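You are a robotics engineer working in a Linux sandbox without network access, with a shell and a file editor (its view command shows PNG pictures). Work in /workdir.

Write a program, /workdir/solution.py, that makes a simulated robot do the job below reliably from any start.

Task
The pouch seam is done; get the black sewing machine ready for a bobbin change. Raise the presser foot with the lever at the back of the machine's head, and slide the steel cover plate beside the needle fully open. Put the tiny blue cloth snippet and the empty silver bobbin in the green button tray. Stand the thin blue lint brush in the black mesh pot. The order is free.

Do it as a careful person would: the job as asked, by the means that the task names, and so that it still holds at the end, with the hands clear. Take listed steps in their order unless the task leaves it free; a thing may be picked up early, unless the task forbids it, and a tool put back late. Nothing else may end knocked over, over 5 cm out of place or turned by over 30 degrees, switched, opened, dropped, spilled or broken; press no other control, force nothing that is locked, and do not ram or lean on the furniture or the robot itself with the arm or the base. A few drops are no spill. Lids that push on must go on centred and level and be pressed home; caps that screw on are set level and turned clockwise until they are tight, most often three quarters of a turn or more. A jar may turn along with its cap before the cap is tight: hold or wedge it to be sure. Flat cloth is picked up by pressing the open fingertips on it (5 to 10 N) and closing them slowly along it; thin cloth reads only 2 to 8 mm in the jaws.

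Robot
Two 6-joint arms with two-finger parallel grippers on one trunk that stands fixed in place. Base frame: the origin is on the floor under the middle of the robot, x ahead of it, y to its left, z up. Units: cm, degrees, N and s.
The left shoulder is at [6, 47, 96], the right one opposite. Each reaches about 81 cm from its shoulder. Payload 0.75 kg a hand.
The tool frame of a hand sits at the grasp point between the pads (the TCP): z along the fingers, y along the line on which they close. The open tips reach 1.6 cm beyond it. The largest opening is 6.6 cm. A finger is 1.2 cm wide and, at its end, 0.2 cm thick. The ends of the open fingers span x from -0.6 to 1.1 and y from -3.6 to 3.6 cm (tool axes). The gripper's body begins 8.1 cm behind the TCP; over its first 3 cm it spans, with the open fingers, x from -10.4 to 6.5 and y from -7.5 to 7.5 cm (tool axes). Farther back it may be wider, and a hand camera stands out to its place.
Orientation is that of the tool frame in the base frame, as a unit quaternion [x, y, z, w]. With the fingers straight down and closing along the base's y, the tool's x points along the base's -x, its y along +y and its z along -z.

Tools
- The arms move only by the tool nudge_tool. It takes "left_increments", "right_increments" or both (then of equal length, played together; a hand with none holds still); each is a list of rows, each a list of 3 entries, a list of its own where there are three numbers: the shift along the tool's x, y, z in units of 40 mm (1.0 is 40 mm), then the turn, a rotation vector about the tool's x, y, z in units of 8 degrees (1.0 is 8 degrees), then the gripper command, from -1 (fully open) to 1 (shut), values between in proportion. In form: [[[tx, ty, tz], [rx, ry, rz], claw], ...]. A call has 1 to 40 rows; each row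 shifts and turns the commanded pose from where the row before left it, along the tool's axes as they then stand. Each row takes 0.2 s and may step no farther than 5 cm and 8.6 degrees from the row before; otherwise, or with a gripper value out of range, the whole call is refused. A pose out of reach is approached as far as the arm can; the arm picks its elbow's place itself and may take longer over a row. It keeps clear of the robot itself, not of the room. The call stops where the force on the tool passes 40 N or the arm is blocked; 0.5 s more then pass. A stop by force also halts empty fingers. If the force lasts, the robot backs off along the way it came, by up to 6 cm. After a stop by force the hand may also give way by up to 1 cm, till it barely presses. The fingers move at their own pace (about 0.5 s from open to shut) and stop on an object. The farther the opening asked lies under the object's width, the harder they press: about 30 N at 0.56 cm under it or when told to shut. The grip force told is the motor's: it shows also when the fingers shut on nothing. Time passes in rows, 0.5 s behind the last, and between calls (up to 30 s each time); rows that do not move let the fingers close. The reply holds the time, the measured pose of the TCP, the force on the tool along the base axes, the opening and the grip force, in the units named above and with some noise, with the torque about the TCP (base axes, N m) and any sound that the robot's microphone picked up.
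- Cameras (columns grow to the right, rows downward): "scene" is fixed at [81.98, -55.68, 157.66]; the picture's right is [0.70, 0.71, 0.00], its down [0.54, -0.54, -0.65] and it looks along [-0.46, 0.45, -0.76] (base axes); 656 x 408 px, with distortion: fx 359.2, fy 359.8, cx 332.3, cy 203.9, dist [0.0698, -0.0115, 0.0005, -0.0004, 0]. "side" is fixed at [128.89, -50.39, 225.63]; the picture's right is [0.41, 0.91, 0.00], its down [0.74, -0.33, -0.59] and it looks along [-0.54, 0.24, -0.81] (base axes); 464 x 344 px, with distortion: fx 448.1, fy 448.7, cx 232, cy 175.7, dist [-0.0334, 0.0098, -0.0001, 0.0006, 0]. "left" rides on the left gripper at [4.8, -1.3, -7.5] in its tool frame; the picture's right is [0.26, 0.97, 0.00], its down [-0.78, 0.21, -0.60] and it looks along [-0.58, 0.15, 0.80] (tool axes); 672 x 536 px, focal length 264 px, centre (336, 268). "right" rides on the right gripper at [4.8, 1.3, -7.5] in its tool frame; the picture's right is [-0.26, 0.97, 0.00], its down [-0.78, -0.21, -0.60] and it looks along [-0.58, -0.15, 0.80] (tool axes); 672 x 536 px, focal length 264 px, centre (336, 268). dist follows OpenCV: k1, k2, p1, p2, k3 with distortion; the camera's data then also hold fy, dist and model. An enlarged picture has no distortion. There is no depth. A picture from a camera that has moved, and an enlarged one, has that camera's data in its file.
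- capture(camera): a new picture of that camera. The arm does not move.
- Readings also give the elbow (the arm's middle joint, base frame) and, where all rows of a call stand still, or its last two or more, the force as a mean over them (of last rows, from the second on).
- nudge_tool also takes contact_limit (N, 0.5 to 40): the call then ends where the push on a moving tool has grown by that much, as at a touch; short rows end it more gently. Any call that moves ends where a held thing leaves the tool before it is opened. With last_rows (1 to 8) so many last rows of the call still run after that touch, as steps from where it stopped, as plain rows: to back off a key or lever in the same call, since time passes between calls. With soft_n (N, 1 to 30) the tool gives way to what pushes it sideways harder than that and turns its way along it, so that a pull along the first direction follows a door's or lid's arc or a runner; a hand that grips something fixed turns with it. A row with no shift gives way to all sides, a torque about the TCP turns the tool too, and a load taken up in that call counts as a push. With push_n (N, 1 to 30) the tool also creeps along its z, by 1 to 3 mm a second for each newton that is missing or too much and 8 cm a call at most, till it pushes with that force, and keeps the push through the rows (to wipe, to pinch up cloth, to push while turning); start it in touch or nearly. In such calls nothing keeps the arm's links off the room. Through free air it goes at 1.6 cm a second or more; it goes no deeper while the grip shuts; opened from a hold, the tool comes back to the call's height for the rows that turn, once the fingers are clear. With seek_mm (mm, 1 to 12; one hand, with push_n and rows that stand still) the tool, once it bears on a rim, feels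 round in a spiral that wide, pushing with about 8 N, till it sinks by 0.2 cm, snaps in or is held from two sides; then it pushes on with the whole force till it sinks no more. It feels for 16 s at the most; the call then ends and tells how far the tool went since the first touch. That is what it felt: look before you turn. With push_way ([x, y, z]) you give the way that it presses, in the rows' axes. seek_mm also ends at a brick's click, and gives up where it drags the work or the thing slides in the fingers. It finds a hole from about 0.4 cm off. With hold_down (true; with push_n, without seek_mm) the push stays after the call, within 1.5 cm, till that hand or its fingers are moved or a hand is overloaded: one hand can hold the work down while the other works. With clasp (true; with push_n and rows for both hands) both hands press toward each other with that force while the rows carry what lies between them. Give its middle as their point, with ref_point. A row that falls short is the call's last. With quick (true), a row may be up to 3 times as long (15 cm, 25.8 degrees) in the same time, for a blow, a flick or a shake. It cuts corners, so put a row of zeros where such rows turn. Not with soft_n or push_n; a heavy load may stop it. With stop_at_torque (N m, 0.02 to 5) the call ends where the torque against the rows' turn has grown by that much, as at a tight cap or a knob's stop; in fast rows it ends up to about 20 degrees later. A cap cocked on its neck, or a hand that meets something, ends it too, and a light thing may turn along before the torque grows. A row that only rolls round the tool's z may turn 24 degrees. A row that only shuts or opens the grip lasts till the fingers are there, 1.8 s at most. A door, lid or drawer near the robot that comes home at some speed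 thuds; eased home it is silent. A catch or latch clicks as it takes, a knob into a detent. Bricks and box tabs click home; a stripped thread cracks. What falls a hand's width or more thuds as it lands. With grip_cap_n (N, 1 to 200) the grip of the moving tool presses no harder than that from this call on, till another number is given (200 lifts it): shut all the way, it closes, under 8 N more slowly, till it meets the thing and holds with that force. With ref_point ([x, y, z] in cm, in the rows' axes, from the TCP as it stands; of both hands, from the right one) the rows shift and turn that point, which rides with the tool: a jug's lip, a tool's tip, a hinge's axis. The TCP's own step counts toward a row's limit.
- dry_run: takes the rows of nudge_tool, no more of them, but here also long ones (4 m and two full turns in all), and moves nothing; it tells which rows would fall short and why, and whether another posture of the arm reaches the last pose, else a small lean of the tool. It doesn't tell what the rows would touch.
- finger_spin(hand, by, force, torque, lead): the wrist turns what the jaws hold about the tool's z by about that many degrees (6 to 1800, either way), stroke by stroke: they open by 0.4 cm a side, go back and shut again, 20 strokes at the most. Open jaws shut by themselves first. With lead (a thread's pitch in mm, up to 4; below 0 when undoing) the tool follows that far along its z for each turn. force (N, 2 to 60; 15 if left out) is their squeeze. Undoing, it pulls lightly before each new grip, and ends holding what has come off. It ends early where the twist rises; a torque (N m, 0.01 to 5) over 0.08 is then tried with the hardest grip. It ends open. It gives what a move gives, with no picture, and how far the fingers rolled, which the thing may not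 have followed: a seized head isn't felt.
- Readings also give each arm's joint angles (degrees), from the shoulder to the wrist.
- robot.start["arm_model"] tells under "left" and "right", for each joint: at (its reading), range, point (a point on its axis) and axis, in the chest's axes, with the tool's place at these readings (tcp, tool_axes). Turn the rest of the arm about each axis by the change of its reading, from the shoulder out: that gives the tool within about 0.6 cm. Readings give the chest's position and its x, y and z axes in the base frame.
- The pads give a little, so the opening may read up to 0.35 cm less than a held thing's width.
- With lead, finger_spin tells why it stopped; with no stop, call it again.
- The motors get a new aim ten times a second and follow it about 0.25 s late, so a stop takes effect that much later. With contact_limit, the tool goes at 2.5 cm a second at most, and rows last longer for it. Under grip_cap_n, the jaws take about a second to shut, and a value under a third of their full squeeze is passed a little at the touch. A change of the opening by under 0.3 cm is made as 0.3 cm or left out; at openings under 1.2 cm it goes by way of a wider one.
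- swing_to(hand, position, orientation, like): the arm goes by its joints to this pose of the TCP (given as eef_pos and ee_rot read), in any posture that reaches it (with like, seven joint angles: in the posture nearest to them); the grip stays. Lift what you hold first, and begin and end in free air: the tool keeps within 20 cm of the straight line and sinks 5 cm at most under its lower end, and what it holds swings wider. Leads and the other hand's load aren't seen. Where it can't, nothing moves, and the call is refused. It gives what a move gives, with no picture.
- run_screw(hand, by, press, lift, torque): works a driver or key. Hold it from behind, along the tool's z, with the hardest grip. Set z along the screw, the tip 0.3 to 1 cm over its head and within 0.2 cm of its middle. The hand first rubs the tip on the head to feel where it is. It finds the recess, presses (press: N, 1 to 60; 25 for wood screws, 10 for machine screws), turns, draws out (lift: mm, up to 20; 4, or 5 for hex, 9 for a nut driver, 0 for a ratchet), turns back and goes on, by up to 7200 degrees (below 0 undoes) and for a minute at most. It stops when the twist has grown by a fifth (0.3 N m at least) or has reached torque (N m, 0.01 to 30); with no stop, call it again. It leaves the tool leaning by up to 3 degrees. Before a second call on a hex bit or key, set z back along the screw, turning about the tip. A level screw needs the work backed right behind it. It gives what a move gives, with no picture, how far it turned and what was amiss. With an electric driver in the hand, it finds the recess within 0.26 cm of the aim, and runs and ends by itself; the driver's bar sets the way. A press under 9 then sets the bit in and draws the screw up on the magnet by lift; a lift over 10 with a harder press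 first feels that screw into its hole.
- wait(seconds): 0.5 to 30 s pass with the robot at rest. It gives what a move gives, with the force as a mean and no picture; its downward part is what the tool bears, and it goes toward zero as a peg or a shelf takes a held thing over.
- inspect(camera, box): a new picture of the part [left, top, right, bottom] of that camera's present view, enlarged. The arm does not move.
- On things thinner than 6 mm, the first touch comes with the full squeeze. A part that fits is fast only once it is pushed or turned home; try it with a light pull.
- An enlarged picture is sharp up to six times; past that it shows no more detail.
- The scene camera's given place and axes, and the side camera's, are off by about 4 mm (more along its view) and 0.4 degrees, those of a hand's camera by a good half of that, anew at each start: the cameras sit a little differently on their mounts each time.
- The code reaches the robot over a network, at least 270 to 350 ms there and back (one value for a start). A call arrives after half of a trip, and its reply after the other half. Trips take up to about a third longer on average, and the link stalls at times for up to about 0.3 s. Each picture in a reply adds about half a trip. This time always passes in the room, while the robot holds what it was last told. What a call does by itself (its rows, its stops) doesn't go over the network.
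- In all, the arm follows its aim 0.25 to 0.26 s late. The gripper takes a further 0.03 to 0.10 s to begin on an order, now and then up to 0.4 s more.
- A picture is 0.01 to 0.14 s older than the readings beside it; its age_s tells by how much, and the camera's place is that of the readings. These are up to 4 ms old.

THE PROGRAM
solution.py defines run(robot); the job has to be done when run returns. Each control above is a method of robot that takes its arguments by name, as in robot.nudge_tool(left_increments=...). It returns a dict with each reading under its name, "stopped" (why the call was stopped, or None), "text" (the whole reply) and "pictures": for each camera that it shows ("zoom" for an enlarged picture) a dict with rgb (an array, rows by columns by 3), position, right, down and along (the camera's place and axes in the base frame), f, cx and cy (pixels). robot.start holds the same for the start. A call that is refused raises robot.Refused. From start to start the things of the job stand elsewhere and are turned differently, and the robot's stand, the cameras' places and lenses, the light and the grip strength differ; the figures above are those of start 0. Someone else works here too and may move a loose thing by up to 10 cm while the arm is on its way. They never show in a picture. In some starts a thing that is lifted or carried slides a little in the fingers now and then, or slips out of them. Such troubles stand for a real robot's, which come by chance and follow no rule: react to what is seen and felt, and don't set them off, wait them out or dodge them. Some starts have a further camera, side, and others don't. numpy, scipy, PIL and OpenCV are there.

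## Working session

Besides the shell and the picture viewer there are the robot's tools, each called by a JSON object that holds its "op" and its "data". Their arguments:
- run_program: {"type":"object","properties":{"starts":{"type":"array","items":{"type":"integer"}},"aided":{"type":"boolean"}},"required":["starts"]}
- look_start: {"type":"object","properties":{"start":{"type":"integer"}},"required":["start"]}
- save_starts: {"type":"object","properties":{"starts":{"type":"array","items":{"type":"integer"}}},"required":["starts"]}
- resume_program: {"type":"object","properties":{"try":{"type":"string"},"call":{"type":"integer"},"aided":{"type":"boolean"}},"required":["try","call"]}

Start 0 reads:
clock: 0.0
left_eef_pos: [32.66, 13.61, 104.22]
left_ee_rot: [0.001, 1.0, 0.005, -0.004]
left_force: [0.3, -0.1, -0.3]
left_wrist_torque: [-0.04, -0.05, 0.0]
left_gripper_width: 6.6
left_finger_force: 0.1
left_joint angles: [51.4, 13.9, 0.0, 75.1, 0.1, 91.7, 51.2]
left_elbow: [14.1, 36.8, 123.72]
right_eef_pos: [26.42, -11.9, 107.76]
right_ee_rot: [-0.001, 1.0, -0.005, -0.001]
right_force: [0.1, 0.5, -0.1]
right_wrist_torque: [0.04, -0.02, -0.02]
right_gripper_width: 6.6
right_finger_force: 0.1
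right_joint angles: [59.8, 9.8, 0.0, 74.2, -0.1, 96.5, 59.7]
right_elbow: [11.5, -37.5, 124.61]
chest position: [-0.02, -0.01, 96.01]
chest axes: [[1.0, 0.0, 0.0], [0.0, 1.0, 0.0], [0.0, 0.0, 1.0]]
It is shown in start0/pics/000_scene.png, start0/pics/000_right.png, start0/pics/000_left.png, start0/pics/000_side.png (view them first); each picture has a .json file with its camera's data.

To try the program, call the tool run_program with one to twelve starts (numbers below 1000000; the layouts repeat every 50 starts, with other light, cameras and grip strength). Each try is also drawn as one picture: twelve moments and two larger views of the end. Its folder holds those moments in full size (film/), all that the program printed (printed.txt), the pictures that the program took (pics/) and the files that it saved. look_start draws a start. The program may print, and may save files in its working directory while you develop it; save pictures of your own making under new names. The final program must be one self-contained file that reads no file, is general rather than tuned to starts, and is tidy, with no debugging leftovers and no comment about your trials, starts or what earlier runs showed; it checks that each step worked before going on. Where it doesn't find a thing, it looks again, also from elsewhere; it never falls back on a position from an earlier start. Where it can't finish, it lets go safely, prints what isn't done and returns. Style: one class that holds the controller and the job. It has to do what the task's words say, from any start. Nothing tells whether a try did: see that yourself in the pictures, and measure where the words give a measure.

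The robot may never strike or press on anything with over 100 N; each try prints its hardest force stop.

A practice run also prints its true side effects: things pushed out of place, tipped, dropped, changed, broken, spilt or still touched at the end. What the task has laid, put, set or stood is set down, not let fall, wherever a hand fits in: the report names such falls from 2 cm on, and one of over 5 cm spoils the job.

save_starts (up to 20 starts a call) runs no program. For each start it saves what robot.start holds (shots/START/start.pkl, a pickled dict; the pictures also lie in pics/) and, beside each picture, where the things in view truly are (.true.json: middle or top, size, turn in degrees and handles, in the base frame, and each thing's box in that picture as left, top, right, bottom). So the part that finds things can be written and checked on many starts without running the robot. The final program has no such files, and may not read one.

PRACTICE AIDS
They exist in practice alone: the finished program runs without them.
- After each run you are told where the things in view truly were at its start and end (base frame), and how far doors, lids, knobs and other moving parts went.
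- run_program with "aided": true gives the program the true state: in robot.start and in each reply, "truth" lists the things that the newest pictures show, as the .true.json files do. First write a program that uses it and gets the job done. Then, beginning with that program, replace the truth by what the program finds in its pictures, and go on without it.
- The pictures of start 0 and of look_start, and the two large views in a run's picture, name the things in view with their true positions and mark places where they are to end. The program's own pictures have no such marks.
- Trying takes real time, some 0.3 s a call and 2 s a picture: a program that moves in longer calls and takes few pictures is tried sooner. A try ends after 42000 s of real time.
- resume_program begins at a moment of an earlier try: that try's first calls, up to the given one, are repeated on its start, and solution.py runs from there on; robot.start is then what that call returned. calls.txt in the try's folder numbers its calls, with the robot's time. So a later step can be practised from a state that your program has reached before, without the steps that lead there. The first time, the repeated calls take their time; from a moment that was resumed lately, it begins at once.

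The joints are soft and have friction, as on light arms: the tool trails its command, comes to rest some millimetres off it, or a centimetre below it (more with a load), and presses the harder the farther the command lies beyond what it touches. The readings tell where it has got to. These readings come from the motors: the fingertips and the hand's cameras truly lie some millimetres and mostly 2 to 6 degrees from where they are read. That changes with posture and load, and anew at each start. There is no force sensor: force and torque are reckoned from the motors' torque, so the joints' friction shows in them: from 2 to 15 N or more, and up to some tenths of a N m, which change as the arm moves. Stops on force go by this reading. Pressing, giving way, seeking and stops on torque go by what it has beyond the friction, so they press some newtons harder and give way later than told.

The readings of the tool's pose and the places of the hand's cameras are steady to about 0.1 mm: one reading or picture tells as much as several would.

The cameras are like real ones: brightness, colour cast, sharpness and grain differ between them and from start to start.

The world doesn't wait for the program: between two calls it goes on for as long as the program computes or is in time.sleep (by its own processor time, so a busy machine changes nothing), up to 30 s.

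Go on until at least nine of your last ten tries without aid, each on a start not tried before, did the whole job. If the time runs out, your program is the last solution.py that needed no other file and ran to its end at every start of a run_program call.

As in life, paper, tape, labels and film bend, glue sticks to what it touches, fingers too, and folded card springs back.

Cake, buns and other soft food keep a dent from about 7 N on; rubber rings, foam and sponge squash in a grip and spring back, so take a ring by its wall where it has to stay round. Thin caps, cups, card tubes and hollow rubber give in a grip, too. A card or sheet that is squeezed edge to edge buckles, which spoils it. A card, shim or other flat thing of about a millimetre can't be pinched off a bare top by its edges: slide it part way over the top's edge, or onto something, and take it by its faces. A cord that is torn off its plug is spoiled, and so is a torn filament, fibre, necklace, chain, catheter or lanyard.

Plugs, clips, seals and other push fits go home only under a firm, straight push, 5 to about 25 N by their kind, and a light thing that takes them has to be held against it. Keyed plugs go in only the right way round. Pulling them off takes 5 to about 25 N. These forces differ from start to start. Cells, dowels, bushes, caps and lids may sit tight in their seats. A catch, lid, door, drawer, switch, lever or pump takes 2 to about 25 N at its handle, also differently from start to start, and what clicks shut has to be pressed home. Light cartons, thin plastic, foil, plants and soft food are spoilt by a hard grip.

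```bash
cd /workdir; ls -laR . | head -60; nproc; free -g; python3 -V
```

```text
.:
total 16
drwxr-xr-x  4 agent agent 4096 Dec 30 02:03 .
drwxr-xr-x 22 root  root  4096 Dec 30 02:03 ..
drwxr-xr-x  2 agent agent 4096 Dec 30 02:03 pics
drwxr-xr-x  3 agent agent 4096 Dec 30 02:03 start0

./pics:
total 8
drwxr-xr-x 2 agent agent 4096 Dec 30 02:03 .
drwxr-xr-x 4 agent agent 4096 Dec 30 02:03 ..

./start0:
total 12
drwxr-xr-x 3 agent agent 4096 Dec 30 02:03 .
drwxr-xr-x 4 agent agent 4096 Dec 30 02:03 ..
drwxr-xr-x 2 agent agent 4096 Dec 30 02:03 pics

./start0/pics:
total 1628
drwxr-xr-x 2 agent agent   4096 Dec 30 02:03 .
drwxr-xr-x 3 agent agent   4096 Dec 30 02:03 ..
-rw-r--r-- 1 agent agent    194 Jan  1  1970 000_left.json
-rw-r--r-- 1 agent agent 495846 Jan  1  1970 000_left.png
-rw-r--r-- 1 agent agent    199 Jan  1  1970 000_right.json
-rw-r--r-- 1 agent agent 457413 Jan  1  1970 000_right.png
-rw-r--r-- 1 agent agent    272 Jan  1  1970 000_scene.json
-rw-r--r-- 1 agent agent 417241 Jan  1  1970 000_scene.png
-rw-r--r-- 1 agent agent    276 Jan  1  1970 000_side.json
-rw-r--r-- 1 agent agent 263663 Jan  1  1970 000_side.png
2
               total        used        free      shared  buff/cache   available
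Mem:               3           0           3           0           0           3
Swap:              0           0           0
Python 3.13.15
```

View /workdir/start0/pics/000_scene.png

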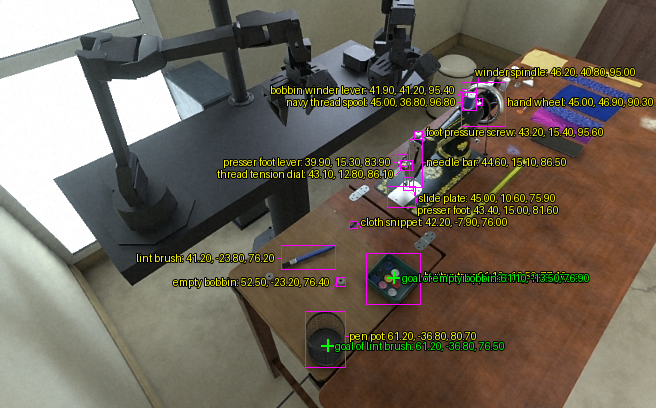

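View /workdir/start0/pics/000_right.png

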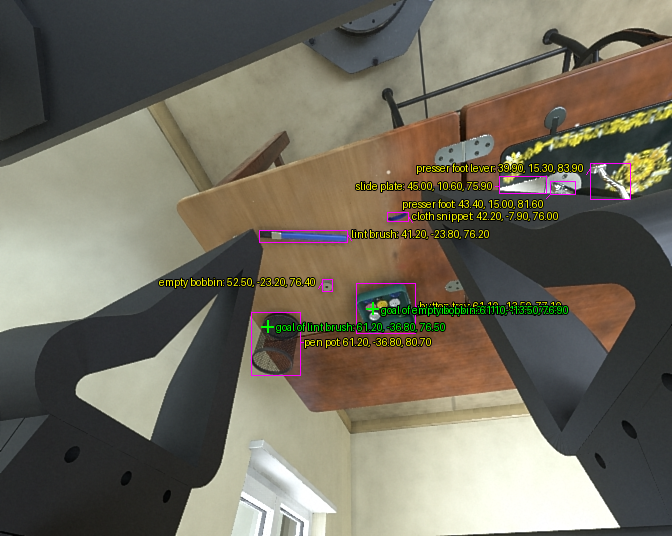

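View /workdir/start0/pics/000_left.png

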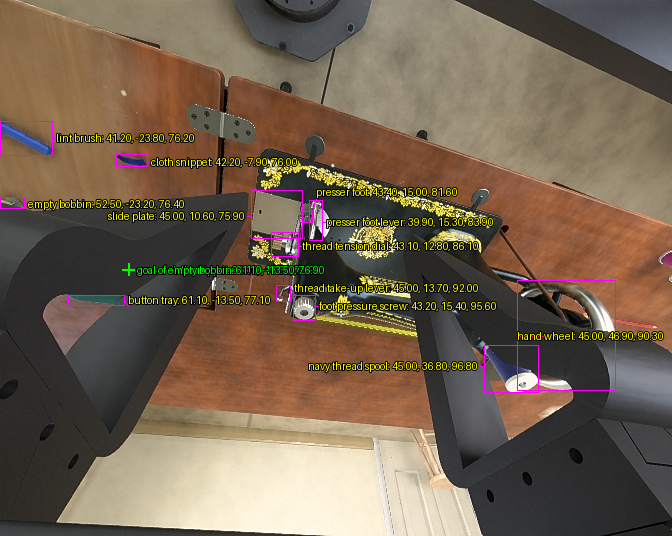

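View /workdir/start0/pics/000_side.png

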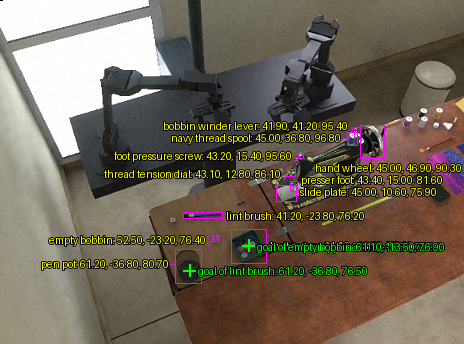

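{"op": "save_starts", "data": {"starts": [0,1,2,3,4,5,6,7,8,9,10,11,12,13,14,15,16,17,18,19]}}

```text
shots/0: start.pkl, pics/000_scene.true.json, pics/000_right.true.json, pics/000_left.true.json, pics/000_side.true.json
shots/1: start.pkl, pics/000_scene.true.json, pics/000_right.true.json, pics/000_left.true.json, pics/000_side.true.json
shots/2: start.pkl, pics/000_scene.true.json, pics/000_right.true.json, pics/000_left.true.json, pics/000_side.true.json
shots/3: start.pkl, pics/000_scene.true.json, pics/000_right.true.json, pics/000_left.true.json, pics/000_side.true.json
shots/4: start.pkl, pics/000_scene.true.json, pics/000_right.true.json, pics/000_left.true.json, pics/000_side.true.json
shots/5: start.pkl, pics/000_scene.true.json, pics/000_right.true.json, pics/000_left.true.json, pics/000_side.true.json
shots/6: start.pkl, pics/000_scene.true.json, pics/000_right.true.json, pics/000_left.true.json, pics/000_side.true.json
shots/7: start.pkl, pics/000_scene.true.json, pics/000_right.true.json, pics/000_left.true.json, pics/000_side.true.json
shots/8: start.pkl, pics/000_scene.true.json, pics/000_right.true.json, pics/000_left.true.json, pics/000_side.true.json
shots/9: start.pkl, pics/000_scene.true.json, pics/000_right.true.json, pics/000_left.true.json, pics/000_side.true.json
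shots/10: start.pkl, pics/000_scene.true.json, pics/000_right.true.json, pics/000_left.true.json, pics/000_side.true.json
shots/11: start.pkl, pics/000_scene.true.json, pics/000_right.true.json, pics/000_left.true.json, pics/000_side.true.json
shots/12: start.pkl, pics/000_scene.true.json, pics/000_right.true.json, pics/000_left.true.json, pics/000_side.true.json
shots/13: start.pkl, pics/000_scene.true.json, pics/000_right.true.json, pics/000_left.true.json, pics/000_side.true.json
shots/14: start.pkl, pics/000_scene.true.json, pics/000_right.true.json, pics/000_left.true.json, pics/000_side.true.json
shots/15: start.pkl, pics/000_scene.true.json, pics/000_right.true.json, pics/000_left.true.json, pics/000_side.true.json
shots/16: start.pkl, pics/000_scene.true.json, pics/000_right.true.json, pics/000_left.true.json, pics/000_side.true.json
shots/17: start.pkl, pics/000_scene.true.json, pics/000_right.true.json, pics/000_left.true.json, pics/000_side.true.json
shots/18: start.pkl, pics/000_scene.true.json, pics/000_right.true.json, pics/000_left.true.json, pics/000_side.true.json
shots/19: start.pkl, pics/000_scene.true.json, pics/000_right.true.json, pics/000_left.true.json, pics/000_side.true.json
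```

```bash
cd /workdir; cat start0/pics/*.json; pip list 2>/dev/null
```

```text
{"position": [27.96, 12.27, 111.75], "right": [-0.2546, 0.967, 0.0104], "down": [0.7809, 0.1992, 0.592], "along": [0.5704, 0.1588, -0.8059], "f": 263.6, "cx": 336.0, "cy": 268.0, "age_s": 0.039}{"position": [21.68, -10.57, 115.19], "right": [0.2544, 0.9671, -0.0075], "down": [0.7771, -0.1997, 0.5968], "along": [0.5757, -0.1577, -0.8024], "f": 263.6, "cx": 336.0, "cy": 268.0, "age_s": 0.044}{"position": [81.98, -55.68, 157.66], "right": [0.7011, 0.7131, 0.0], "down": [0.5442, -0.535, -0.6462], "along": [-0.4608, 0.453, -0.7632], "f": 359.2, "cx": 332.3, "cy": 203.9, "fy": 359.8, "dist": [0.0698, -0.0115, 0.0005, -0.0004, 0], "model": "radial", "age_s": 0.04}{"position": [128.89, -50.39, 225.63], "right": [0.4055, 0.9141, 0.0], "down": [0.7373, -0.3271, -0.5911], "along": [-0.5403, 0.2397, -0.8066], "f": 448.1, "cx": 232.0, "cy": 175.7, "fy": 448.7, "dist": [-0.0334, 0.0098, -0.0001, 0.0006, 0], "model": "radial", "age_s": 0.047}
```

```bash
cd /workdir; ls shots/0/pics; cat shots/0/pics/000_scene.true.json; echo; cat shots/0/pics/000_left.true.json; python3 -c "
import pickle
d=pickle.load(open('shots/0/start.pkl','rb'))
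for k,v in d.items():
    if k=='pictures':
        for c,p in v.items(): print(c,{a:(b if a!='rgb' else b.shape) for a,b in p.items()})
    else: print(k,':',v)
"; python3 -c "import numpy,scipy,cv2,PIL;print(numpy.__version__,scipy.__version__,cv2.__version__,PIL.__version__)"; python3 -c "import matplotlib"; python3 -c "import sklearn"; python3 -c "import torch"; which gcc g++ cc
```

```text
000_left.json
000_left.png
000_left.true.json
000_right.json
000_right.png
000_right.true.json
000_scene.json
000_scene.png
000_scene.true.json
000_side.json
000_side.png
000_side.true.json
{"time_s": 0.0, "things": [{"name": "presser foot lever", "centre": [39.9, 15.3, 83.9], "handles": [[39.3, 15.3, 82.6]], "moves": "turns", "axis": [0.0, 1.0, 0.0], "pivot": [41.5, 15.3, 87.2], "now": -0.0, "shut_open": [0.0, 80.0], "box": [397, 154, 407, 166]}, {"name": "slide plate", "centre": [45.0, 10.6, 75.9], "handles": [[44.9, 8.4, 76.0]], "moves": "slides", "axis": [0.0, -1.0, 0.0], "now": 0.0, "shut_open": [0.0, 5.2], "box": [387, 186, 415, 207]}, {"name": "cloth snippet", "centre": [42.2, -7.9, 76.0], "corners": [[41.7, -6.5, 76.0], [42.2, -9.5, 76.1], [42.6, -9.2, 75.9], [42.3, -6.2, 75.9]], "top_z": 76.2, "own_corners": [[42.8, -8.7, 75.8], [42.5, -6.6, 75.8], [41.7, -6.5, 76.0], [41.8, -9.0, 76.2]], "lies_open": 1.0, "box": [349, 221, 357, 228]}, {"name": "button tray", "centre": [61.1, -13.5, 77.1], "size": [10.0, 10.0, 2.6], "yaw": 4.0, "tilt": 0, "foot_top_z": [75.8, 78.4], "box": [366, 253, 420, 304]}, {"name": "empty bobbin", "centre": [52.5, -23.2, 76.4], "size": [2.0, 2.0, 1.2], "yaw": 135.0, "tilt": 0, "foot_top_z": [75.8, 77.0], "box": [336, 277, 345, 286]}, {"name": "lint brush", "centre": [41.2, -23.8, 76.2], "size": [15.0, 1.3, 0.8], "yaw": -110.0, "tilt": 0, "foot_top_z":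 [75.8, 76.6], "box": [281, 245, 335, 269]}, {"name": "pen pot", "centre": [61.2, -36.8, 80.7], "size": [8.0, 8.0, 9.8], "yaw": -178.0, "tilt": 0, "foot_top_z": [75.8, 85.6], "box": [305, 311, 345, 367]}, {"name": "foot pressure screw", "centre": [43.2, 15.4, 95.6], "handles": [[43.2, 15.4, 95.9]], "moves": "turns", "axis": [0.0, 0.0, -1.0], "pivot": [43.2, 15.4, 95.0], "now": 0.0, "shut_open": [-180.0, 180.0], "box": [414, 131, 422, 139]}, {"name": "thread take-up lever", "centre": [45.0, 13.7, 92.0], "moves": "slides", "axis": [0.0, 0.0, 1.0], "now": -0.0, "shut_open": [-3.5, 1.2]}, {"name": "thread tension dial", "centre": [43.1, 12.8, 86.1], "handles": [[43.1, 11.9, 86.1]], "moves": "turns", "axis": [0.0, 1.0, 0.0], "pivot": [43.1, 13.0, 86.1], "now": 0.0, "shut_open": [-120.0, 120.0], "box": [400, 160, 412, 170]}, {"name": "needle bar", "centre": [44.6, 15.1, 86.5], "moves": "slides", "axis": [0.0, 0.0, -1.0], "now": 0.77, "shut_open": [-0.3, 2.9], "box": [409, 139, 422, 187]}, {"name": "presser foot", "centre": [43.4, 15.0, 81.6], "moves": "slides", "axis": [0.0, 0.0, 1.0], "now": -0.0, "shut_open": [0.0, 1.0], "box": [403, 177, 413, 190]}, {"name": "navy thread spool", "centre": [45.0, 36.8, 96.8], "size": [2.8, 2.8, 4.3], "yaw": 90.0, "tilt": 0, "foot_top_z": [94.7, 99.0], "box": [462, 92, 476, 110]}, {"name": "bobbin winder lever", "centre": [41.9, 41.2, 95.4], "handles": [[40.9, 41.2, 96.0]], "moves": "turns", "axis": [0.0, 0.0, 1.0], "pivot": [43.6, 41.2, 95.0], "now": 0.0, "shut_open": [0.0, 50.0], "box": [461, 89, 467, 96]}, {"name": "winder spindle", "centre": [46.2, 40.8, 95.0], "moves": "turns", "axis": [0.0, 0.0, 1.0], "pivot": [46.2, 40.8, 94.6], "now": 0.0, "shut_open": [0.0, 360.0], "box": [475, 98, 482, 105]}, {"name": "hand wheel", "centre": [45.0,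 46.9, 90.3], "handles": [[45.0, 47.6, 96.3]], "moves": "turns", "axis": [0.0, 1.0, 0.0], "pivot": [45.0, 45.7, 90.3], "now": -0.0, "shut_open": [0.0, 360.0], "box": [461, 82, 505, 126]}]}
{"time_s": 0.0, "things": [{"name": "presser foot lever", "centre": [39.9, 15.3, 83.9], "handles": [[39.3, 15.3, 82.6]], "moves": "turns", "axis": [0.0, 1.0, 0.0], "pivot": [41.5, 15.3, 87.2], "now": -0.0, "shut_open": [0.0, 80.0], "box": [309, 200, 322, 240]}, {"name": "slide plate", "centre": [45.0, 10.6, 75.9], "handles": [[44.9, 8.4, 76.0]], "moves": "slides", "axis": [0.0, -1.0, 0.0], "now": 0.0, "shut_open": [0.0, 5.2], "box": [251, 190, 302, 238]}, {"name": "cloth snippet", "centre": [42.2, -7.9, 76.0], "corners": [[41.7, -6.5, 76.0], [42.2, -9.5, 76.1], [42.6, -9.2, 75.9], [42.3, -6.2, 75.9]], "top_z": 76.2, "own_corners": [[42.8, -8.7, 75.8], [42.5, -6.6, 75.8], [41.7, -6.5, 76.0], [41.8, -9.0, 76.2]], "lies_open": 1.0, "box": [116, 154, 147, 166]}, {"name": "button tray", "centre": [61.1, -13.5, 77.1], "size": [10.0, 10.0, 2.6], "yaw": 4.0, "tilt": 0, "foot_top_z": [75.8, 78.4], "box": [68, 295, 124, 305]}, {"name": "empty bobbin", "centre": [52.5, -23.2, 76.4], "size": [2.0, 2.0, 1.2], "yaw": 135.0, "tilt": 0, "foot_top_z": [75.8, 77.0], "box": [0, 197, 24, 208]}, {"name": "lint brush", "centre": [41.2, -23.8, 76.2], "size": [15.0, 1.3, 0.8], "yaw": -110.0, "tilt": 0, "foot_top_z": [75.8, 76.6], "box": [0, 121, 52, 155]}, {"name": "pen pot", "centre": [61.2, -36.8, 80.7], "size": [8.0, 8.0, 9.8], "yaw": -178.0, "tilt": 0, "foot_top_z": [75.8, 85.6]}, {"name": "foot pressure screw", "centre": [43.2, 15.4, 95.6], "handles": [[43.2, 15.4, 95.9]], "moves": "turns", "axis": [0.0, 0.0, -1.0], "pivot": [43.2, 15.4, 95.0], "now": 0.0, "shut_open": [-180.0, 180.0], "box": [293, 295,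 315, 320]}, {"name": "thread take-up lever", "centre": [45.0, 13.7, 92.0], "moves": "slides", "axis": [0.0, 0.0, 1.0], "now": -0.0, "shut_open": [-3.5, 1.2], "box": [276, 285, 290, 301]}, {"name": "thread tension dial", "centre": [43.1, 12.8, 86.1], "handles": [[43.1, 11.9, 86.1]], "moves": "turns", "axis": [0.0, 1.0, 0.0], "pivot": [43.1, 13.0, 86.1], "now": 0.0, "shut_open": [-120.0, 120.0], "box": [271, 232, 298, 256]}, {"name": "needle bar", "centre": [44.6, 15.1, 86.5], "moves": "slides", "axis": [0.0, 0.0, -1.0], "now": 0.77, "shut_open": [-0.3, 2.9]}, {"name": "presser foot", "centre": [43.4, 15.0, 81.6], "moves": "slides", "axis": [0.0, 0.0, 1.0], "now": -0.0, "shut_open": [0.0, 1.0], "box": [299, 211, 312, 222]}, {"name": "navy thread spool", "centre": [45.0, 36.8, 96.8], "size": [2.8, 2.8, 4.3], "yaw": 90.0, "tilt": 0, "foot_top_z": [94.7, 99.0], "box": [484, 345, 538, 392]}, {"name": "bobbin winder lever", "centre": [41.9, 41.2, 95.4], "handles": [[40.9, 41.2, 96.0]], "moves": "turns", "axis": [0.0, 0.0, 1.0], "pivot": [43.6, 41.2, 95.0], "now": 0.0, "shut_open": [0.0, 50.0]}, {"name": "winder spindle", "centre": [46.2, 40.8, 95.0], "moves": "turns", "axis": [0.0, 0.0, 1.0], "pivot": [46.2, 40.8, 94.6], "now": 0.0, "shut_open": [0.0, 360.0]}, {"name": "hand wheel", "centre": [45.0, 46.9, 90.3], "handles": [[45.0, 47.6, 96.3]], "moves": "turns", "axis": [0.0, 1.0, 0.0], "pivot": [45.0, 45.7, 90.3], "now": -0.0, "shut_open": [0.0, 360.0], "box": [517, 280, 615, 390]}]}stopped : None
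text : clock: 0.0
left_eef_pos: [32.66, 13.61, 104.22]
left_ee_rot: [0.001, 1.0, 0.005, -0.004]
left_force: [0.3, -0.1, -0.3]
left_wrist_torque: [-0.04, -0.05, 0.0]
left_gripper_width: 6.6
left_finger_force: 0.1
left_joint angles: [51.4, 13.9, 0.0, 75.1, 0.1, 91.7, 51.2]
left_elbow: [14.1, 36.8, 123.72]
right_eef_pos: [26.42, -11.9, 107.76]
right_ee_rot: [-0.001, 1.0, -0.005, -0.001]
right_force: [0.1, 0.5, -0.1]
right_wrist_torque: [0.04, -0.02, -0.02]
right_gripper_width: 6.6
right_finger_force: 0.1
right_joint angles: [59.8, 9.8, 0.0, 74.2, -0.1, 96.5, 59.7]
right_elbow: [11.5, -37.5, 124.61]
chest position: [-0.02, -0.01, 96.01]
chest axes: [[1.0, 0.0, 0.0], [0.0, 1.0, 0.0], [0.0, 0.0, 1.0]]
clock : 0.0
left_eef_pos : [32.66, 13.61, 104.22]
left_ee_rot : [0.001, 1.0, 0.005, -0.004]
left_force : [0.3, -0.1, -0.3]
left_wrist_torque : [-0.04, -0.05, 0.0]
left_gripper_width : 6.6
left_finger_force : 0.1
left_joint angles : [51.4, 13.9, 0.0, 75.1, 0.1, 91.7, 51.2]
left_elbow : [14.1, 36.8, 123.72]
right_eef_pos : [26.42, -11.9, 107.76]
right_ee_rot : [-0.001, 1.0, -0.005, -0.001]
right_force : [0.1, 0.5, -0.1]
right_wrist_torque : [0.04, -0.02, -0.02]
right_gripper_width : 6.6
right_finger_force : 0.1
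right_joint angles : [59.8, 9.8, 0.0, 74.2, -0.1, 96.5, 59.7]
right_elbow : [11.5, -37.5, 124.61]
chest position : [-0.02, -0.01, 96.01]
chest axes : [[1.0, 0.0, 0.0], [0.0, 1.0, 0.0], [0.0, 0.0, 1.0]]
scene {'position': array([ 81.98, -55.68, 157.66]), 'right': array([0.7011, 0.7131, 0.    ]), 'down': array([ 0.5442, -0.535 , -0.6462]), 'along': array([-0.4608,  0.453 , -0.7632]), 'f': 359.2, 'cx': 332.3, 'cy': 203.9, 'fy': 359.8, 'dist': array([ 0.0698, -0.0115,  0.0005, -0.0004,  0.    ]), 'model': 'radial', 'age_s': 0.04, 'rgb': (408, 656, 3)}
right {'position': array([ 21.68, -10.57, 115.19]), 'right': array([ 0.2544,  0.9671, -0.0075]), 'down': array([ 0.7771, -0.1997,  0.5968]), 'along': array([ 0.5757, -0.1577, -0.8024]), 'f': 263.6, 'cx': 336.0, 'cy': 268.0, 'age_s': 0.044, 'rgb': (536, 672, 3)}
left {'position': array([ 27.96,  12.27, 111.75]), 'right': array([-0.2546,  0.967 ,  0.0104]), 'down': array([0.7809, 0.1992, 0.592 ]), 'along': array([ 0.5704,  0.1588, -0.8059]), 'f': 263.6, 'cx': 336.0, 'cy': 268.0, 'age_s': 0.039, 'rgb': (536, 672, 3)}
side {'position': array([128.89, -50.39, 225.63]), 'right': array([0.4055, 0.9141, 0.    ]), 'down': array([ 0.7373, -0.3271, -0.5911]), 'along': array([-0.5403,  0.2397, -0.8066]), 'f': 448.1, 'cx': 232.0, 'cy': 175.7, 'fy': 448.7, 'dist': array([-0.0334,  0.0098, -0.0001,  0.0006,  0.    ]), 'model': 'radial', 'age_s': 0.047, 'rgb': (344, 464, 3)}
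arm_model : {'left': {'at': [51.36, 13.92, 0.0, 75.14, 0.14, 91.66, 51.19], 'range': [[-175.0, 175.0], [-104.0, 70.0], [0.0, 0.0], [2.0, 178.0], [-175.0, 175.0], [-105.0, 126.0], [-175.0, 175.0]], 'point': [[6.0, 47.0, -4.8], [6.0, 47.0, 0.0], [6.0, 47.0, 0.0], [14.12, 36.85, 27.69], [26.6, 21.23, 28.01], [32.85, 13.42, 28.18], [32.75, 13.51, 17.7]], 'axis': [[0.0, 0.0, -1.0], [0.7811, 0.6245, 0.0], [0.0, 0.0, 0.0], [0.7811, 0.6245, 0.0], [-0.6244, 0.781, -0.0163], [0.7811, 0.6244, -0.0024], [0.0097, -0.0083, 0.9999]], 'slides': [False, False, False, False, False, False, False], 'tcp': [32.66, 13.59, 8.2], 'tool_axes': [[-1.0, 0.0021, 0.0089], [0.0021, 1.0, 0.0083], [-0.0089, 0.0083, -0.9999]]}, 'right': {'at': [59.85, 9.77, 0.0, 74.17, -0.07, 96.54, 59.74], 'range': [[-175.0, 175.0], [-104.0, 70.0], [0.0, 0.0], [2.0, 178.0], [-175.0, 175.0], [-105.0, 126.0], [-175.0, 175.0]], 'point': [[6.0, -47.0, -4.81], [6.0, -47.0, 0.0], [6.0, -47.0, 0.0], [11.5, -37.52, 28.55], [21.49, -20.33, 30.67], [26.49, -11.73, 31.72], [26.46, -11.81, 21.25]], 'axis': [[0.0, 0.0, 1.0], [-0.8647, 0.5023, 0.0], [0.0, 0.0, 0.0], [-0.8647, 0.5023, 0.0], [0.4995, 0.8599, 0.1056], [-0.8646, 0.5024, -0.0012], [-0.0032, -0.0079, -1.0]], 'slides': [False, False, False, False, False, False, False], 'tcp': [26.43, -11.89, 11.75], 'tool_axes': [[-1.0, -0.001, 0.0024], [-0.001, 1.0, -0.0079], [-0.0024, -0.0079, -1.0]]}}
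2.3.5 1.16.1 4.12.0 12.3.0Traceback (most recent call last):
  File "<string>", line 1, in <module>
    import matplotlib
ModuleNotFoundError: No module named 'matplotlib'
Traceback (most recent call last):
  File "<string>", line 1, in <module>
    import sklearn
ModuleNotFoundError: No module named 'sklearn'
Traceback (most recent call last):
  File "<string>", line 1, in <module>
    import torch
ModuleNotFoundError: No module named 'torch'
which: no gcc in (/usr/local/sbin:/usr/local/bin:/usr/sbin:/usr/bin:/sbin:/bin)
which: no g++ in (/usr/local/sbin:/usr/local/bin:/usr/sbin:/usr/bin:/sbin:/bin)
which: no cc in (/usr/local/sbin:/usr/local/bin:/usr/sbin:/usr/bin:/sbin:/bin)
```

```bash
cd /workdir; cat > summ.py <<'E'
import json,pickle,sys,glob,numpy as np
for s in sorted(int(x.split('/')[1]) for x in glob.glob('shots/*/start.pkl')):
    d=pickle.load(open(f'shots/{s}/start.pkl','rb'))
    T={}
    for f in glob.glob(f'shots/{s}/pics/*.true.json'):
        for t in json.load(open(f))['things']: T[t['name']]=t
    g=lambda n,k='centre':T[n].get(k) if n in T else None
    print(s,list(d['pictures']),'scene',d['pictures']['scene']['position'],d['pictures']['scene']['rgb'].shape,round(d['pictures']['scene']['f']),'L',d['left_eef_pos'],'R',d['right_eef_pos'],d['chest position'],d['pictures']['left']['f'])
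    print('   lever',g('presser foot lever','pivot'),g('presser foot lever','axis'),g('presser foot lever','handles'),g('presser foot lever','now'),'plate',g('slide plate'),g('slide plate','now'),g('slide plate','shut_open'),'needle',g('needle bar','now'))
    print('   snip',g('cloth snippet'),g('cloth snippet','top_z'),'bob',g('empty bobbin'),'brush',g('lint brush'),g('lint brush','yaw'),g('lint brush','size'),'tray',g('button tray'),g('button tray','yaw'),g('button tray','size'),'pot',g('pen pot'),g('pen pot','size'))
    o=set(T)-{'presser foot lever','slide plate','cloth snippet','button tray','empty bobbin','lint brush','pen pot','foot pressure screw','thread take-up lever','thread tension dial','needle bar','presser foot','navy thread spool','bobbin winder lever','winder spindle','hand wheel'}
    if o: print('   other',o)
E
python3 summ.py
```

```text
0 ['scene', 'right', 'left', 'side'] scene [ 81.98 -55.68 157.66] (408, 656, 3) 359 L [32.66, 13.61, 104.22] R [26.42, -11.9, 107.76] [-0.02, -0.01, 96.01] 263.6
   lever [41.5, 15.3, 87.2] [0.0, 1.0, 0.0] [[39.3, 15.3, 82.6]] -0.0 plate [45.0, 10.6, 75.9] 0.0 [0.0, 5.2] needle 0.77
   snip [42.2, -7.9, 76.0] 76.2 bob [52.5, -23.2, 76.4] brush [41.2, -23.8, 76.2] -110.0 [15.0, 1.3, 0.8] tray [61.1, -13.5, 77.1] 4.0 [10.0, 10.0, 2.6] pot [61.2, -36.8, 80.7] [8.0, 8.0, 9.8]
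1 ['scene', 'right', 'left', 'side'] scene [ 66.78 -47.84 165.37] (408, 656, 3) 431 L [31.96, 15.24, 104.26] R [26.94, -10.77, 106.5] [0.0, -0.01, 95.99] 263.6
   lever [36.5, 20.3, 87.2] [0.0, 1.0, 0.0] [[34.3, 20.3, 82.6]] -0.0 plate [40.0, 15.6, 75.9] 0.0 [0.0, 5.2] needle 0.77
   snip [37.2, -2.9, 76.0] 76.2 bob [40.2, -9.1, 76.4] brush [39.9, -15.8, 76.2] -24.0 [15.0, 1.3, 0.8] tray [53.8, -1.6, 77.1] 140.0 [10.0, 10.0, 2.6] pot [37.3, -31.5, 80.7] [8.0, 8.0, 9.8]
   other {'pink bobbin'}
2 ['scene', 'right', 'left', 'side'] scene [ 80.92 -61.34 155.84] (408, 656, 3) 361 L [33.88, 10.26, 104.09] R [34.57, -23.64, 108.07] [0.0, -0.03, 96.0] 263.6
   lever [41.5, 15.3, 87.2] [0.0, 1.0, 0.0] [[39.3, 15.3, 82.6]] -0.0 plate [45.0, 10.6, 75.9] 0.0 [0.0, 5.2] needle 0.77
   snip [42.2, -7.9, 76.0] 76.2 bob [49.9, -22.6, 76.4] brush [39.2, -21.8, 76.2] -90.0 [15.0, 1.3, 0.8] tray [58.7, -14.3, 77.1] -2.0 [10.0, 10.0, 2.6] pot [60.8, -36.4, 80.7] [8.0, 8.0, 9.8]
   other {'pink bobbin'}
3 ['scene', 'right', 'left', 'side'] scene [-16.43  45.93 143.01] (408, 656, 3) 539 L [29.82, 19.12, 111.52] R [28.57, -5.17, 104.12] [-0.01, 0.01, 95.99] 263.6
   lever [36.5, 25.3, 87.2] [0.0, 1.0, 0.0] [[34.3, 25.3, 82.6]] -0.0 plate [40.0, 20.6, 75.9] 0.0 [0.0, 5.2] needle 0.77
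   snip [37.2, 2.2, 76.0] 76.2 bob [58.3, -16.8, 76.4] brush [39.8, -12.2, 76.2] 167.0 [15.0, 1.3, 0.8] tray [44.3, 0.8, 77.1] 179.0 [10.0, 10.0, 2.6] pot [43.0, -23.3, 80.7] [8.0, 8.0, 9.8]
   other {'pink bobbin', 'button'}
4 ['scene', 'right', 'left', 'side'] scene [ 75.82 -44.36 162.13] (408, 656, 3) 379 L [33.12, 12.46, 104.17] R [27.94, -7.73, 109.33] [0.01, 0.01, 96.01] 263.6
   lever [36.5, 20.3, 87.2] [0.0, 1.0, 0.0] [[34.3, 20.3, 82.6]] -0.0 plate [40.0, 15.6, 75.9] 0.0 [0.0, 5.2] needle 0.77
   snip [37.2, -2.8, 76.0] 76.2 bob [51.1, -20.0, 76.4] brush [43.8, -4.5, 76.2] -137.0 [15.0, 1.3, 0.8] tray [56.2, -2.2, 77.1] 93.0 [10.0, 10.0, 2.6] pot [51.7, -31.7, 80.7] [8.0, 8.0, 9.8]
   other {'button'}
5 ['scene', 'right', 'left', 'side'] scene [107.57 -31.12 189.74] (408, 656, 3) 539 L [31.47, 16.34, 104.19] R [36.8, -20.0, 104.22] [-0.0, 0.01, 96.01] 263.6
   lever [36.5, 20.3, 87.2] [0.0, 1.0, 0.0] [[34.3, 20.3, 82.6]] -0.0 plate [40.0, 15.6, 75.9] 0.0 [0.0, 5.2] needle 0.77
   snip [37.2, -2.9, 76.0] 76.2 bob [46.1, -27.4, 76.4] brush [34.4, -11.3, 76.2] -95.0 [15.0, 1.3, 0.8] tray [55.2, -17.2, 77.1] 71.0 [10.0, 10.0, 2.6] pot [55.2, -30.2, 80.7] [8.0, 8.0, 9.8]
   other {'table leaf', 'pink bobbin', 'button'}
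6 ['scene', 'right', 'left', 'side'] scene [ 80.52 -62.45 146.4 ] (408, 656, 3) 405 L [30.75, 17.66, 106.67] R [27.79, -8.24, 108.35] [0.01, -0.01, 96.0] 263.6
   lever [36.5, 20.3, 87.2] [0.0, 1.0, 0.0] [[34.3, 20.3, 82.6]] -0.0 plate [40.0, 15.6, 75.9] 0.0 [0.0, 5.2] needle 0.77
   snip [37.2, -2.9, 76.0] 76.2 bob [53.3, -20.1, 76.4] brush [55.3, -9.8, 76.2] 1.0 [15.0, 1.3, 0.8] tray [53.9, -0.5, 77.2] -57.0 [10.0, 10.0, 2.6] pot [55.1, -31.6, 80.7] [8.0, 8.0, 9.8]
   other {'table leaf'}
7 ['scene', 'right', 'left', 'side'] scene [ 82.62 -12.97 166.26] (408, 656, 3) 530 L [25.97, 13.04, 109.96] R [33.9, -10.26, 104.14] [0.0, 0.0, 96.0] 263.6
   lever [36.5, 20.3, 87.2] [0.0, 1.0, 0.0] [[34.3, 20.3, 82.6]] -0.0 plate [40.0, 15.6, 75.9] 0.0 [0.0, 5.2] needle 0.77
   snip [37.2, -2.9, 76.0] 76.2 bob [48.0, -20.8, 76.4] brush [53.2, -12.6, 76.2] -44.0 [15.0, 1.3, 0.8] tray [51.2, 2.0, 77.2] 100.0 [10.0, 10.0, 2.6] pot [51.2, -32.2, 80.7] [8.0, 8.0, 9.8]
   other {'pink bobbin', 'table leaf', 'button'}
8 ['scene', 'right', 'left', 'side'] scene [ 82.23 -55.15 156.67] (408, 656, 3) 392 L [33.92, 10.28, 104.15] R [26.77, -11.08, 109.32] [0.01, -0.01, 96.0] 263.6
   lever [41.5, 15.3, 87.2] [0.0, 1.0, 0.0] [[39.3, 15.3, 82.6]] -0.0 plate [45.0, 10.6, 75.9] 0.0 [0.0, 5.2] needle 0.77
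   snip [42.3, -7.8, 76.0] 76.2 bob [56.1, -19.2, 76.4] brush [58.9, -24.3, 76.2] -10.0 [15.0, 1.3, 0.8] tray [59.7, -8.9, 77.1] -7.0 [10.0, 10.0, 2.6] pot [54.5, -34.1, 80.7] [8.0, 8.0, 9.8]
   other {'button'}
9 ['scene', 'right', 'left', 'side'] scene [117.19 -38.22 182.22] (408, 656, 3) 539 L [27.48, 9.19, 107.19] R [30.12, -18.72, 110.01] [-0.0, -0.01, 96.01] 263.6
   lever [41.5, 15.3, 87.2] [0.0, 1.0, 0.0] [[39.3, 15.3, 82.6]] -0.0 plate [45.0, 10.6, 75.9] 0.0 [0.0, 5.2] needle 0.77
   snip [42.2, -7.9, 76.0] 76.2 bob [51.0, -11.5, 76.4] brush [39.5, -22.9, 76.2] -84.0 [15.0, 1.3, 0.8] tray [60.0, -11.0, 77.1] 9.0 [10.0, 10.0, 2.6] pot [55.8, -32.0, 80.7] [8.0, 8.0, 9.8]
   other {'pink bobbin'}
10 ['scene', 'right', 'left', 'side'] scene [-20.14  34.82 150.45] (408, 656, 3) 539 L [36.89, 19.78, 104.19] R [27.79, -8.34, 106.86] [-0.0, -0.0, 96.0] 263.6
   lever [36.5, 25.3, 87.2] [0.0, 1.0, 0.0] [[34.3, 25.3, 82.6]] -0.0 plate [40.0, 20.6, 75.9] 0.0 [0.0, 5.2] needle 0.77
   snip [37.2, 2.1, 76.0] 76.2 bob [51.2, -4.1, 76.4] brush [36.3, -16.6, 76.2] -103.0 [15.0, 1.3, 0.8] tray [49.4, 6.8, 77.1] -149.0 [10.0, 10.0, 2.6] pot [48.2, -27.8, 80.7] [8.0, 8.0, 9.8]
   other {'button'}
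11 ['scene', 'right', 'left', 'side'] scene [ 84.69 -17.29 164.15] (408, 656, 3) 452 L [30.74, 17.66, 112.03] R [33.38, -11.78, 104.12] [0.01, 0.01, 96.0] 263.6
   lever [36.5, 20.3, 87.2] [0.0, 1.0, 0.0] [[34.3, 20.3, 82.6]] -0.0 plate [40.0, 15.6, 75.9] 0.0 [0.0, 5.2] needle 0.77
   snip [37.2, -2.9, 76.0] 76.2 bob [57.1, -8.4, 76.4] brush [36.1, -14.9, 76.2] -51.0 [15.0, 1.3, 0.8] tray [51.3, 2.4, 77.2] 21.0 [10.0, 10.0, 2.6] pot [43.5, -33.2, 80.7] [8.0, 8.0, 9.8]
   other {'table leaf', 'pink bobbin', 'button'}
12 ['scene', 'right', 'left', 'side'] scene [ 92.33 -15.19 162.24] (408, 656, 3) 508 L [33.07, 12.65, 104.15] R [27.72, -8.5, 106.72] [0.01, -0.0, 96.0] 263.6
   lever [41.5, 20.3, 87.2] [0.0, 1.0, 0.0] [[39.3, 20.3, 82.6]] -0.0 plate [45.0, 15.6, 75.9] 0.0 [0.0, 5.2] needle 0.77
   snip [42.2, -2.9, 76.0] 76.2 bob [53.7, -9.1, 76.4] brush [39.4, -20.7, 76.2] 64.0 [15.0, 1.3, 0.8] tray [57.9, 1.3, 77.2] 60.0 [10.0, 10.0, 2.6] pot [60.8, -29.1, 80.7] [8.0, 8.0, 9.8]
   other {'button'}
13 ['scene', 'right', 'left', 'side'] scene [ 86.19 -34.83 158.84] (408, 656, 3) 377 L [31.53, 16.28, 110.9] R [33.21, -12.3, 104.13] [-0.01, 0.01, 95.99] 263.6
   lever [36.5, 20.3, 87.2] [0.0, 1.0, 0.0] [[34.3, 20.3, 82.6]] -0.0 plate [40.0, 15.6, 75.9] 0.0 [0.0, 5.2] needle 0.77
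   snip [37.2, -2.9, 76.0] 76.2 bob [57.4, -15.4, 76.4] brush [37.2, -25.4, 76.2] -28.0 [15.0, 1.3, 0.8] tray [56.0, 1.9, 77.2] -14.0 [10.0, 10.0, 2.6] pot [57.5, -28.6, 80.7] [8.0, 8.0, 9.8]
   other {'pink bobbin', 'table leaf'}
14 ['scene', 'right', 'left', 'side'] scene [ 57.35 -48.41 163.04] (408, 656, 3) 370 L [39.06, 22.37, 104.2] R [26.34, -12.11, 110.56] [-0.01, -0.02, 96.02] 263.6
   lever [36.5, 20.3, 87.2] [0.0, 1.0, 0.0] [[34.3, 20.3, 82.6]] -0.0 plate [40.0, 15.6, 75.9] 0.0 [0.0, 5.2] needle 0.77
   snip [37.2, -2.9, 76.0] 76.2 bob [58.4, -19.8, 76.4] brush [44.6, -16.5, 76.2] -20.0 [15.0, 1.3, 0.8] tray [44.8, 1.0, 77.1] 68.0 [10.0, 10.0, 2.6] pot [50.4, -27.5, 80.7] [8.0, 8.0, 9.8]
   other {'stitch length lever'}
15 ['scene', 'right', 'left', 'side'] scene [ 79.82 -33.88 161.5 ] (408, 656, 3) 430 L [26.2, 12.58, 107.37] R [27.01, -10.58, 107.16] [0.02, 0.01, 96.0] 263.6
   lever [36.5, 20.3, 87.2] [0.0, 1.0, 0.0] [[34.3, 20.3, 82.6]] -0.0 plate [40.0, 15.6, 75.9] 0.0 [0.0, 5.2] needle 0.77
   snip [37.2, -2.9, 76.0] 76.2 bob [47.3, -10.2, 76.4] brush [28.5, -14.2, 76.2] -78.0 [15.0, 1.3, 0.8] tray [56.8, -1.1, 77.1] 4.0 [10.0, 10.0, 2.6] pot [45.4, -26.9, 80.7] [8.0, 8.0, 9.8]
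   other {'pink bobbin', 'table leaf'}
16 ['scene', 'right', 'left', 'side'] scene [ 87.13 -17.97 157.56] (408, 656, 3) 420 L [31.77, 15.69, 104.24] R [27.63, -8.93, 107.7] [-0.0, 0.0, 96.01] 263.6
   lever [36.5, 25.3, 87.2] [0.0, 1.0, 0.0] [[34.3, 25.3, 82.6]] -0.0 plate [40.0, 20.6, 75.9] 0.0 [0.0, 5.2] needle 0.77
   snip [37.2, 2.1, 76.0] 76.2 bob [56.2, -18.6, 76.4] brush [48.8, -9.7, 76.2] -80.0 [15.0, 1.3, 0.8] tray [50.0, 7.3, 77.2] -87.0 [10.0, 10.0, 2.6] pot [43.1, -27.2, 80.7] [8.0, 8.0, 9.8]
   other {'button'}
17 ['scene', 'right', 'left', 'side'] scene [ 79.8  -40.75 167.09] (408, 656, 3) 394 L [27.46, 9.45, 108.76] R [32.36, -14.39, 104.24] [-0.0, 0.01, 96.01] 263.6
   lever [41.5, 15.3, 87.2] [0.0, 1.0, 0.0] [[39.3, 15.3, 82.6]] -0.0 plate [45.0, 10.6, 75.9] 0.0 [0.0, 5.2] needle 0.77
   snip [42.2, -7.9, 76.0] 76.2 bob [62.8, -23.7, 76.4] brush [42.0, -19.4, 76.2] 148.0 [15.0, 1.3, 0.8] tray [52.0, -4.6, 77.1] 86.0 [10.0, 10.0, 2.6] pot [61.5, -33.7, 80.7] [8.0, 8.0, 9.8]
   other {'table leaf', 'button'}
18 ['scene', 'right', 'left', 'side'] scene [ 90.43 -54.33 142.23] (408, 656, 3) 459 L [27.22, 10.15, 106.82] R [27.63, -8.73, 107.17] [-0.01, -0.02, 96.0] 263.6
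   lever [41.5, 20.3, 87.2] [0.0, 1.0, 0.0] [[39.3, 20.3, 82.6]] -0.0 plate [45.0, 15.6, 75.9] 0.0 [0.0, 5.2] needle 0.77
   snip [42.2, -2.9, 76.0] 76.2 bob [59.2, -16.8, 76.4] brush [37.3, -11.7, 76.2] 36.0 [15.0, 1.3, 0.8] tray [61.4, -7.9, 77.1] -19.0 [10.0, 10.0, 2.6] pot [56.7, -25.7, 80.7] [8.0, 8.0, 9.8]
   other {'pink bobbin', 'table leaf'}
19 ['scene', 'right', 'left', 'side'] scene [ 79.46 -31.6  166.37] (408, 656, 3) 464 L [26.58, 11.71, 107.08] R [31.68, -15.78, 104.25] [-0.01, -0.01, 96.0] 263.6
   lever [36.5, 20.3, 87.2] [0.0, 1.0, 0.0] [[34.3, 20.3, 82.6]] -0.0 plate [40.0, 15.6, 75.9] 0.0 [0.0, 5.2] needle 0.77
   snip [37.2, -2.9, 76.0] 76.2 bob [59.7, -21.0, 76.4] brush [48.1, -18.6, 76.2] 157.0 [15.0, 1.3, 0.8] tray [51.7, 1.0, 77.2] -144.0 [10.0, 10.0, 2.6] pot [46.2, -32.6, 80.7] [8.0, 8.0, 9.8]
   other {'table leaf', 'pink bobbin', 'button'}
```

```bash
cd /workdir; cat > mont.py <<'E'
import sys,cv2,numpy as np
def mont(ims,cols,out,w=None,labels=None):
    ims=[cv2.imread(i) if isinstance(i,str) else i for i in ims]
    if w: ims=[cv2.resize(i,(w,int(i.shape[0]*w/i.shape[1])),interpolation=cv2.INTER_AREA if i.shape[1]>w else cv2.INTER_CUBIC) for i in ims]
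    H=max(i.shape[0] for i in ims);W=max(i.shape[1] for i in ims)
    rows=(len(ims)+cols-1)//cols
    M=np.zeros((H*rows,W*cols,3),np.uint8)
    for k,i in enumerate(ims):
        i=i.copy()
        if labels: cv2.putText(i,str(labels[k]),(3,14),0,0.5,(0,255,255),1)
        r,c=divmod(k,cols);M[r*H:r*H+i.shape[0],c*W:c*W+i.shape[1]]=i
    cv2.imwrite(out,M)
if __name__=='__main__':
    mont(sys.argv[4:],int(sys.argv[2]),sys.argv[1],int(sys.argv[3]) or None,[s.split('/')[-3][-8:]+'/'+s.split('/')[-1][:-4] if s.count('/')>=2 else s for s in sys.argv[4:]])
E
mkdir -p v; python3 mont.py v/a.png 3 0 shots/{0,1,2,3,4,5,6,7,8}/pics/000_scene.png;  python3 mont.py v/b.png 3 0 shots/{9,10,11,12,13,14,15,16,17}/pics/000_scene.png
```

```text
(no output)
```

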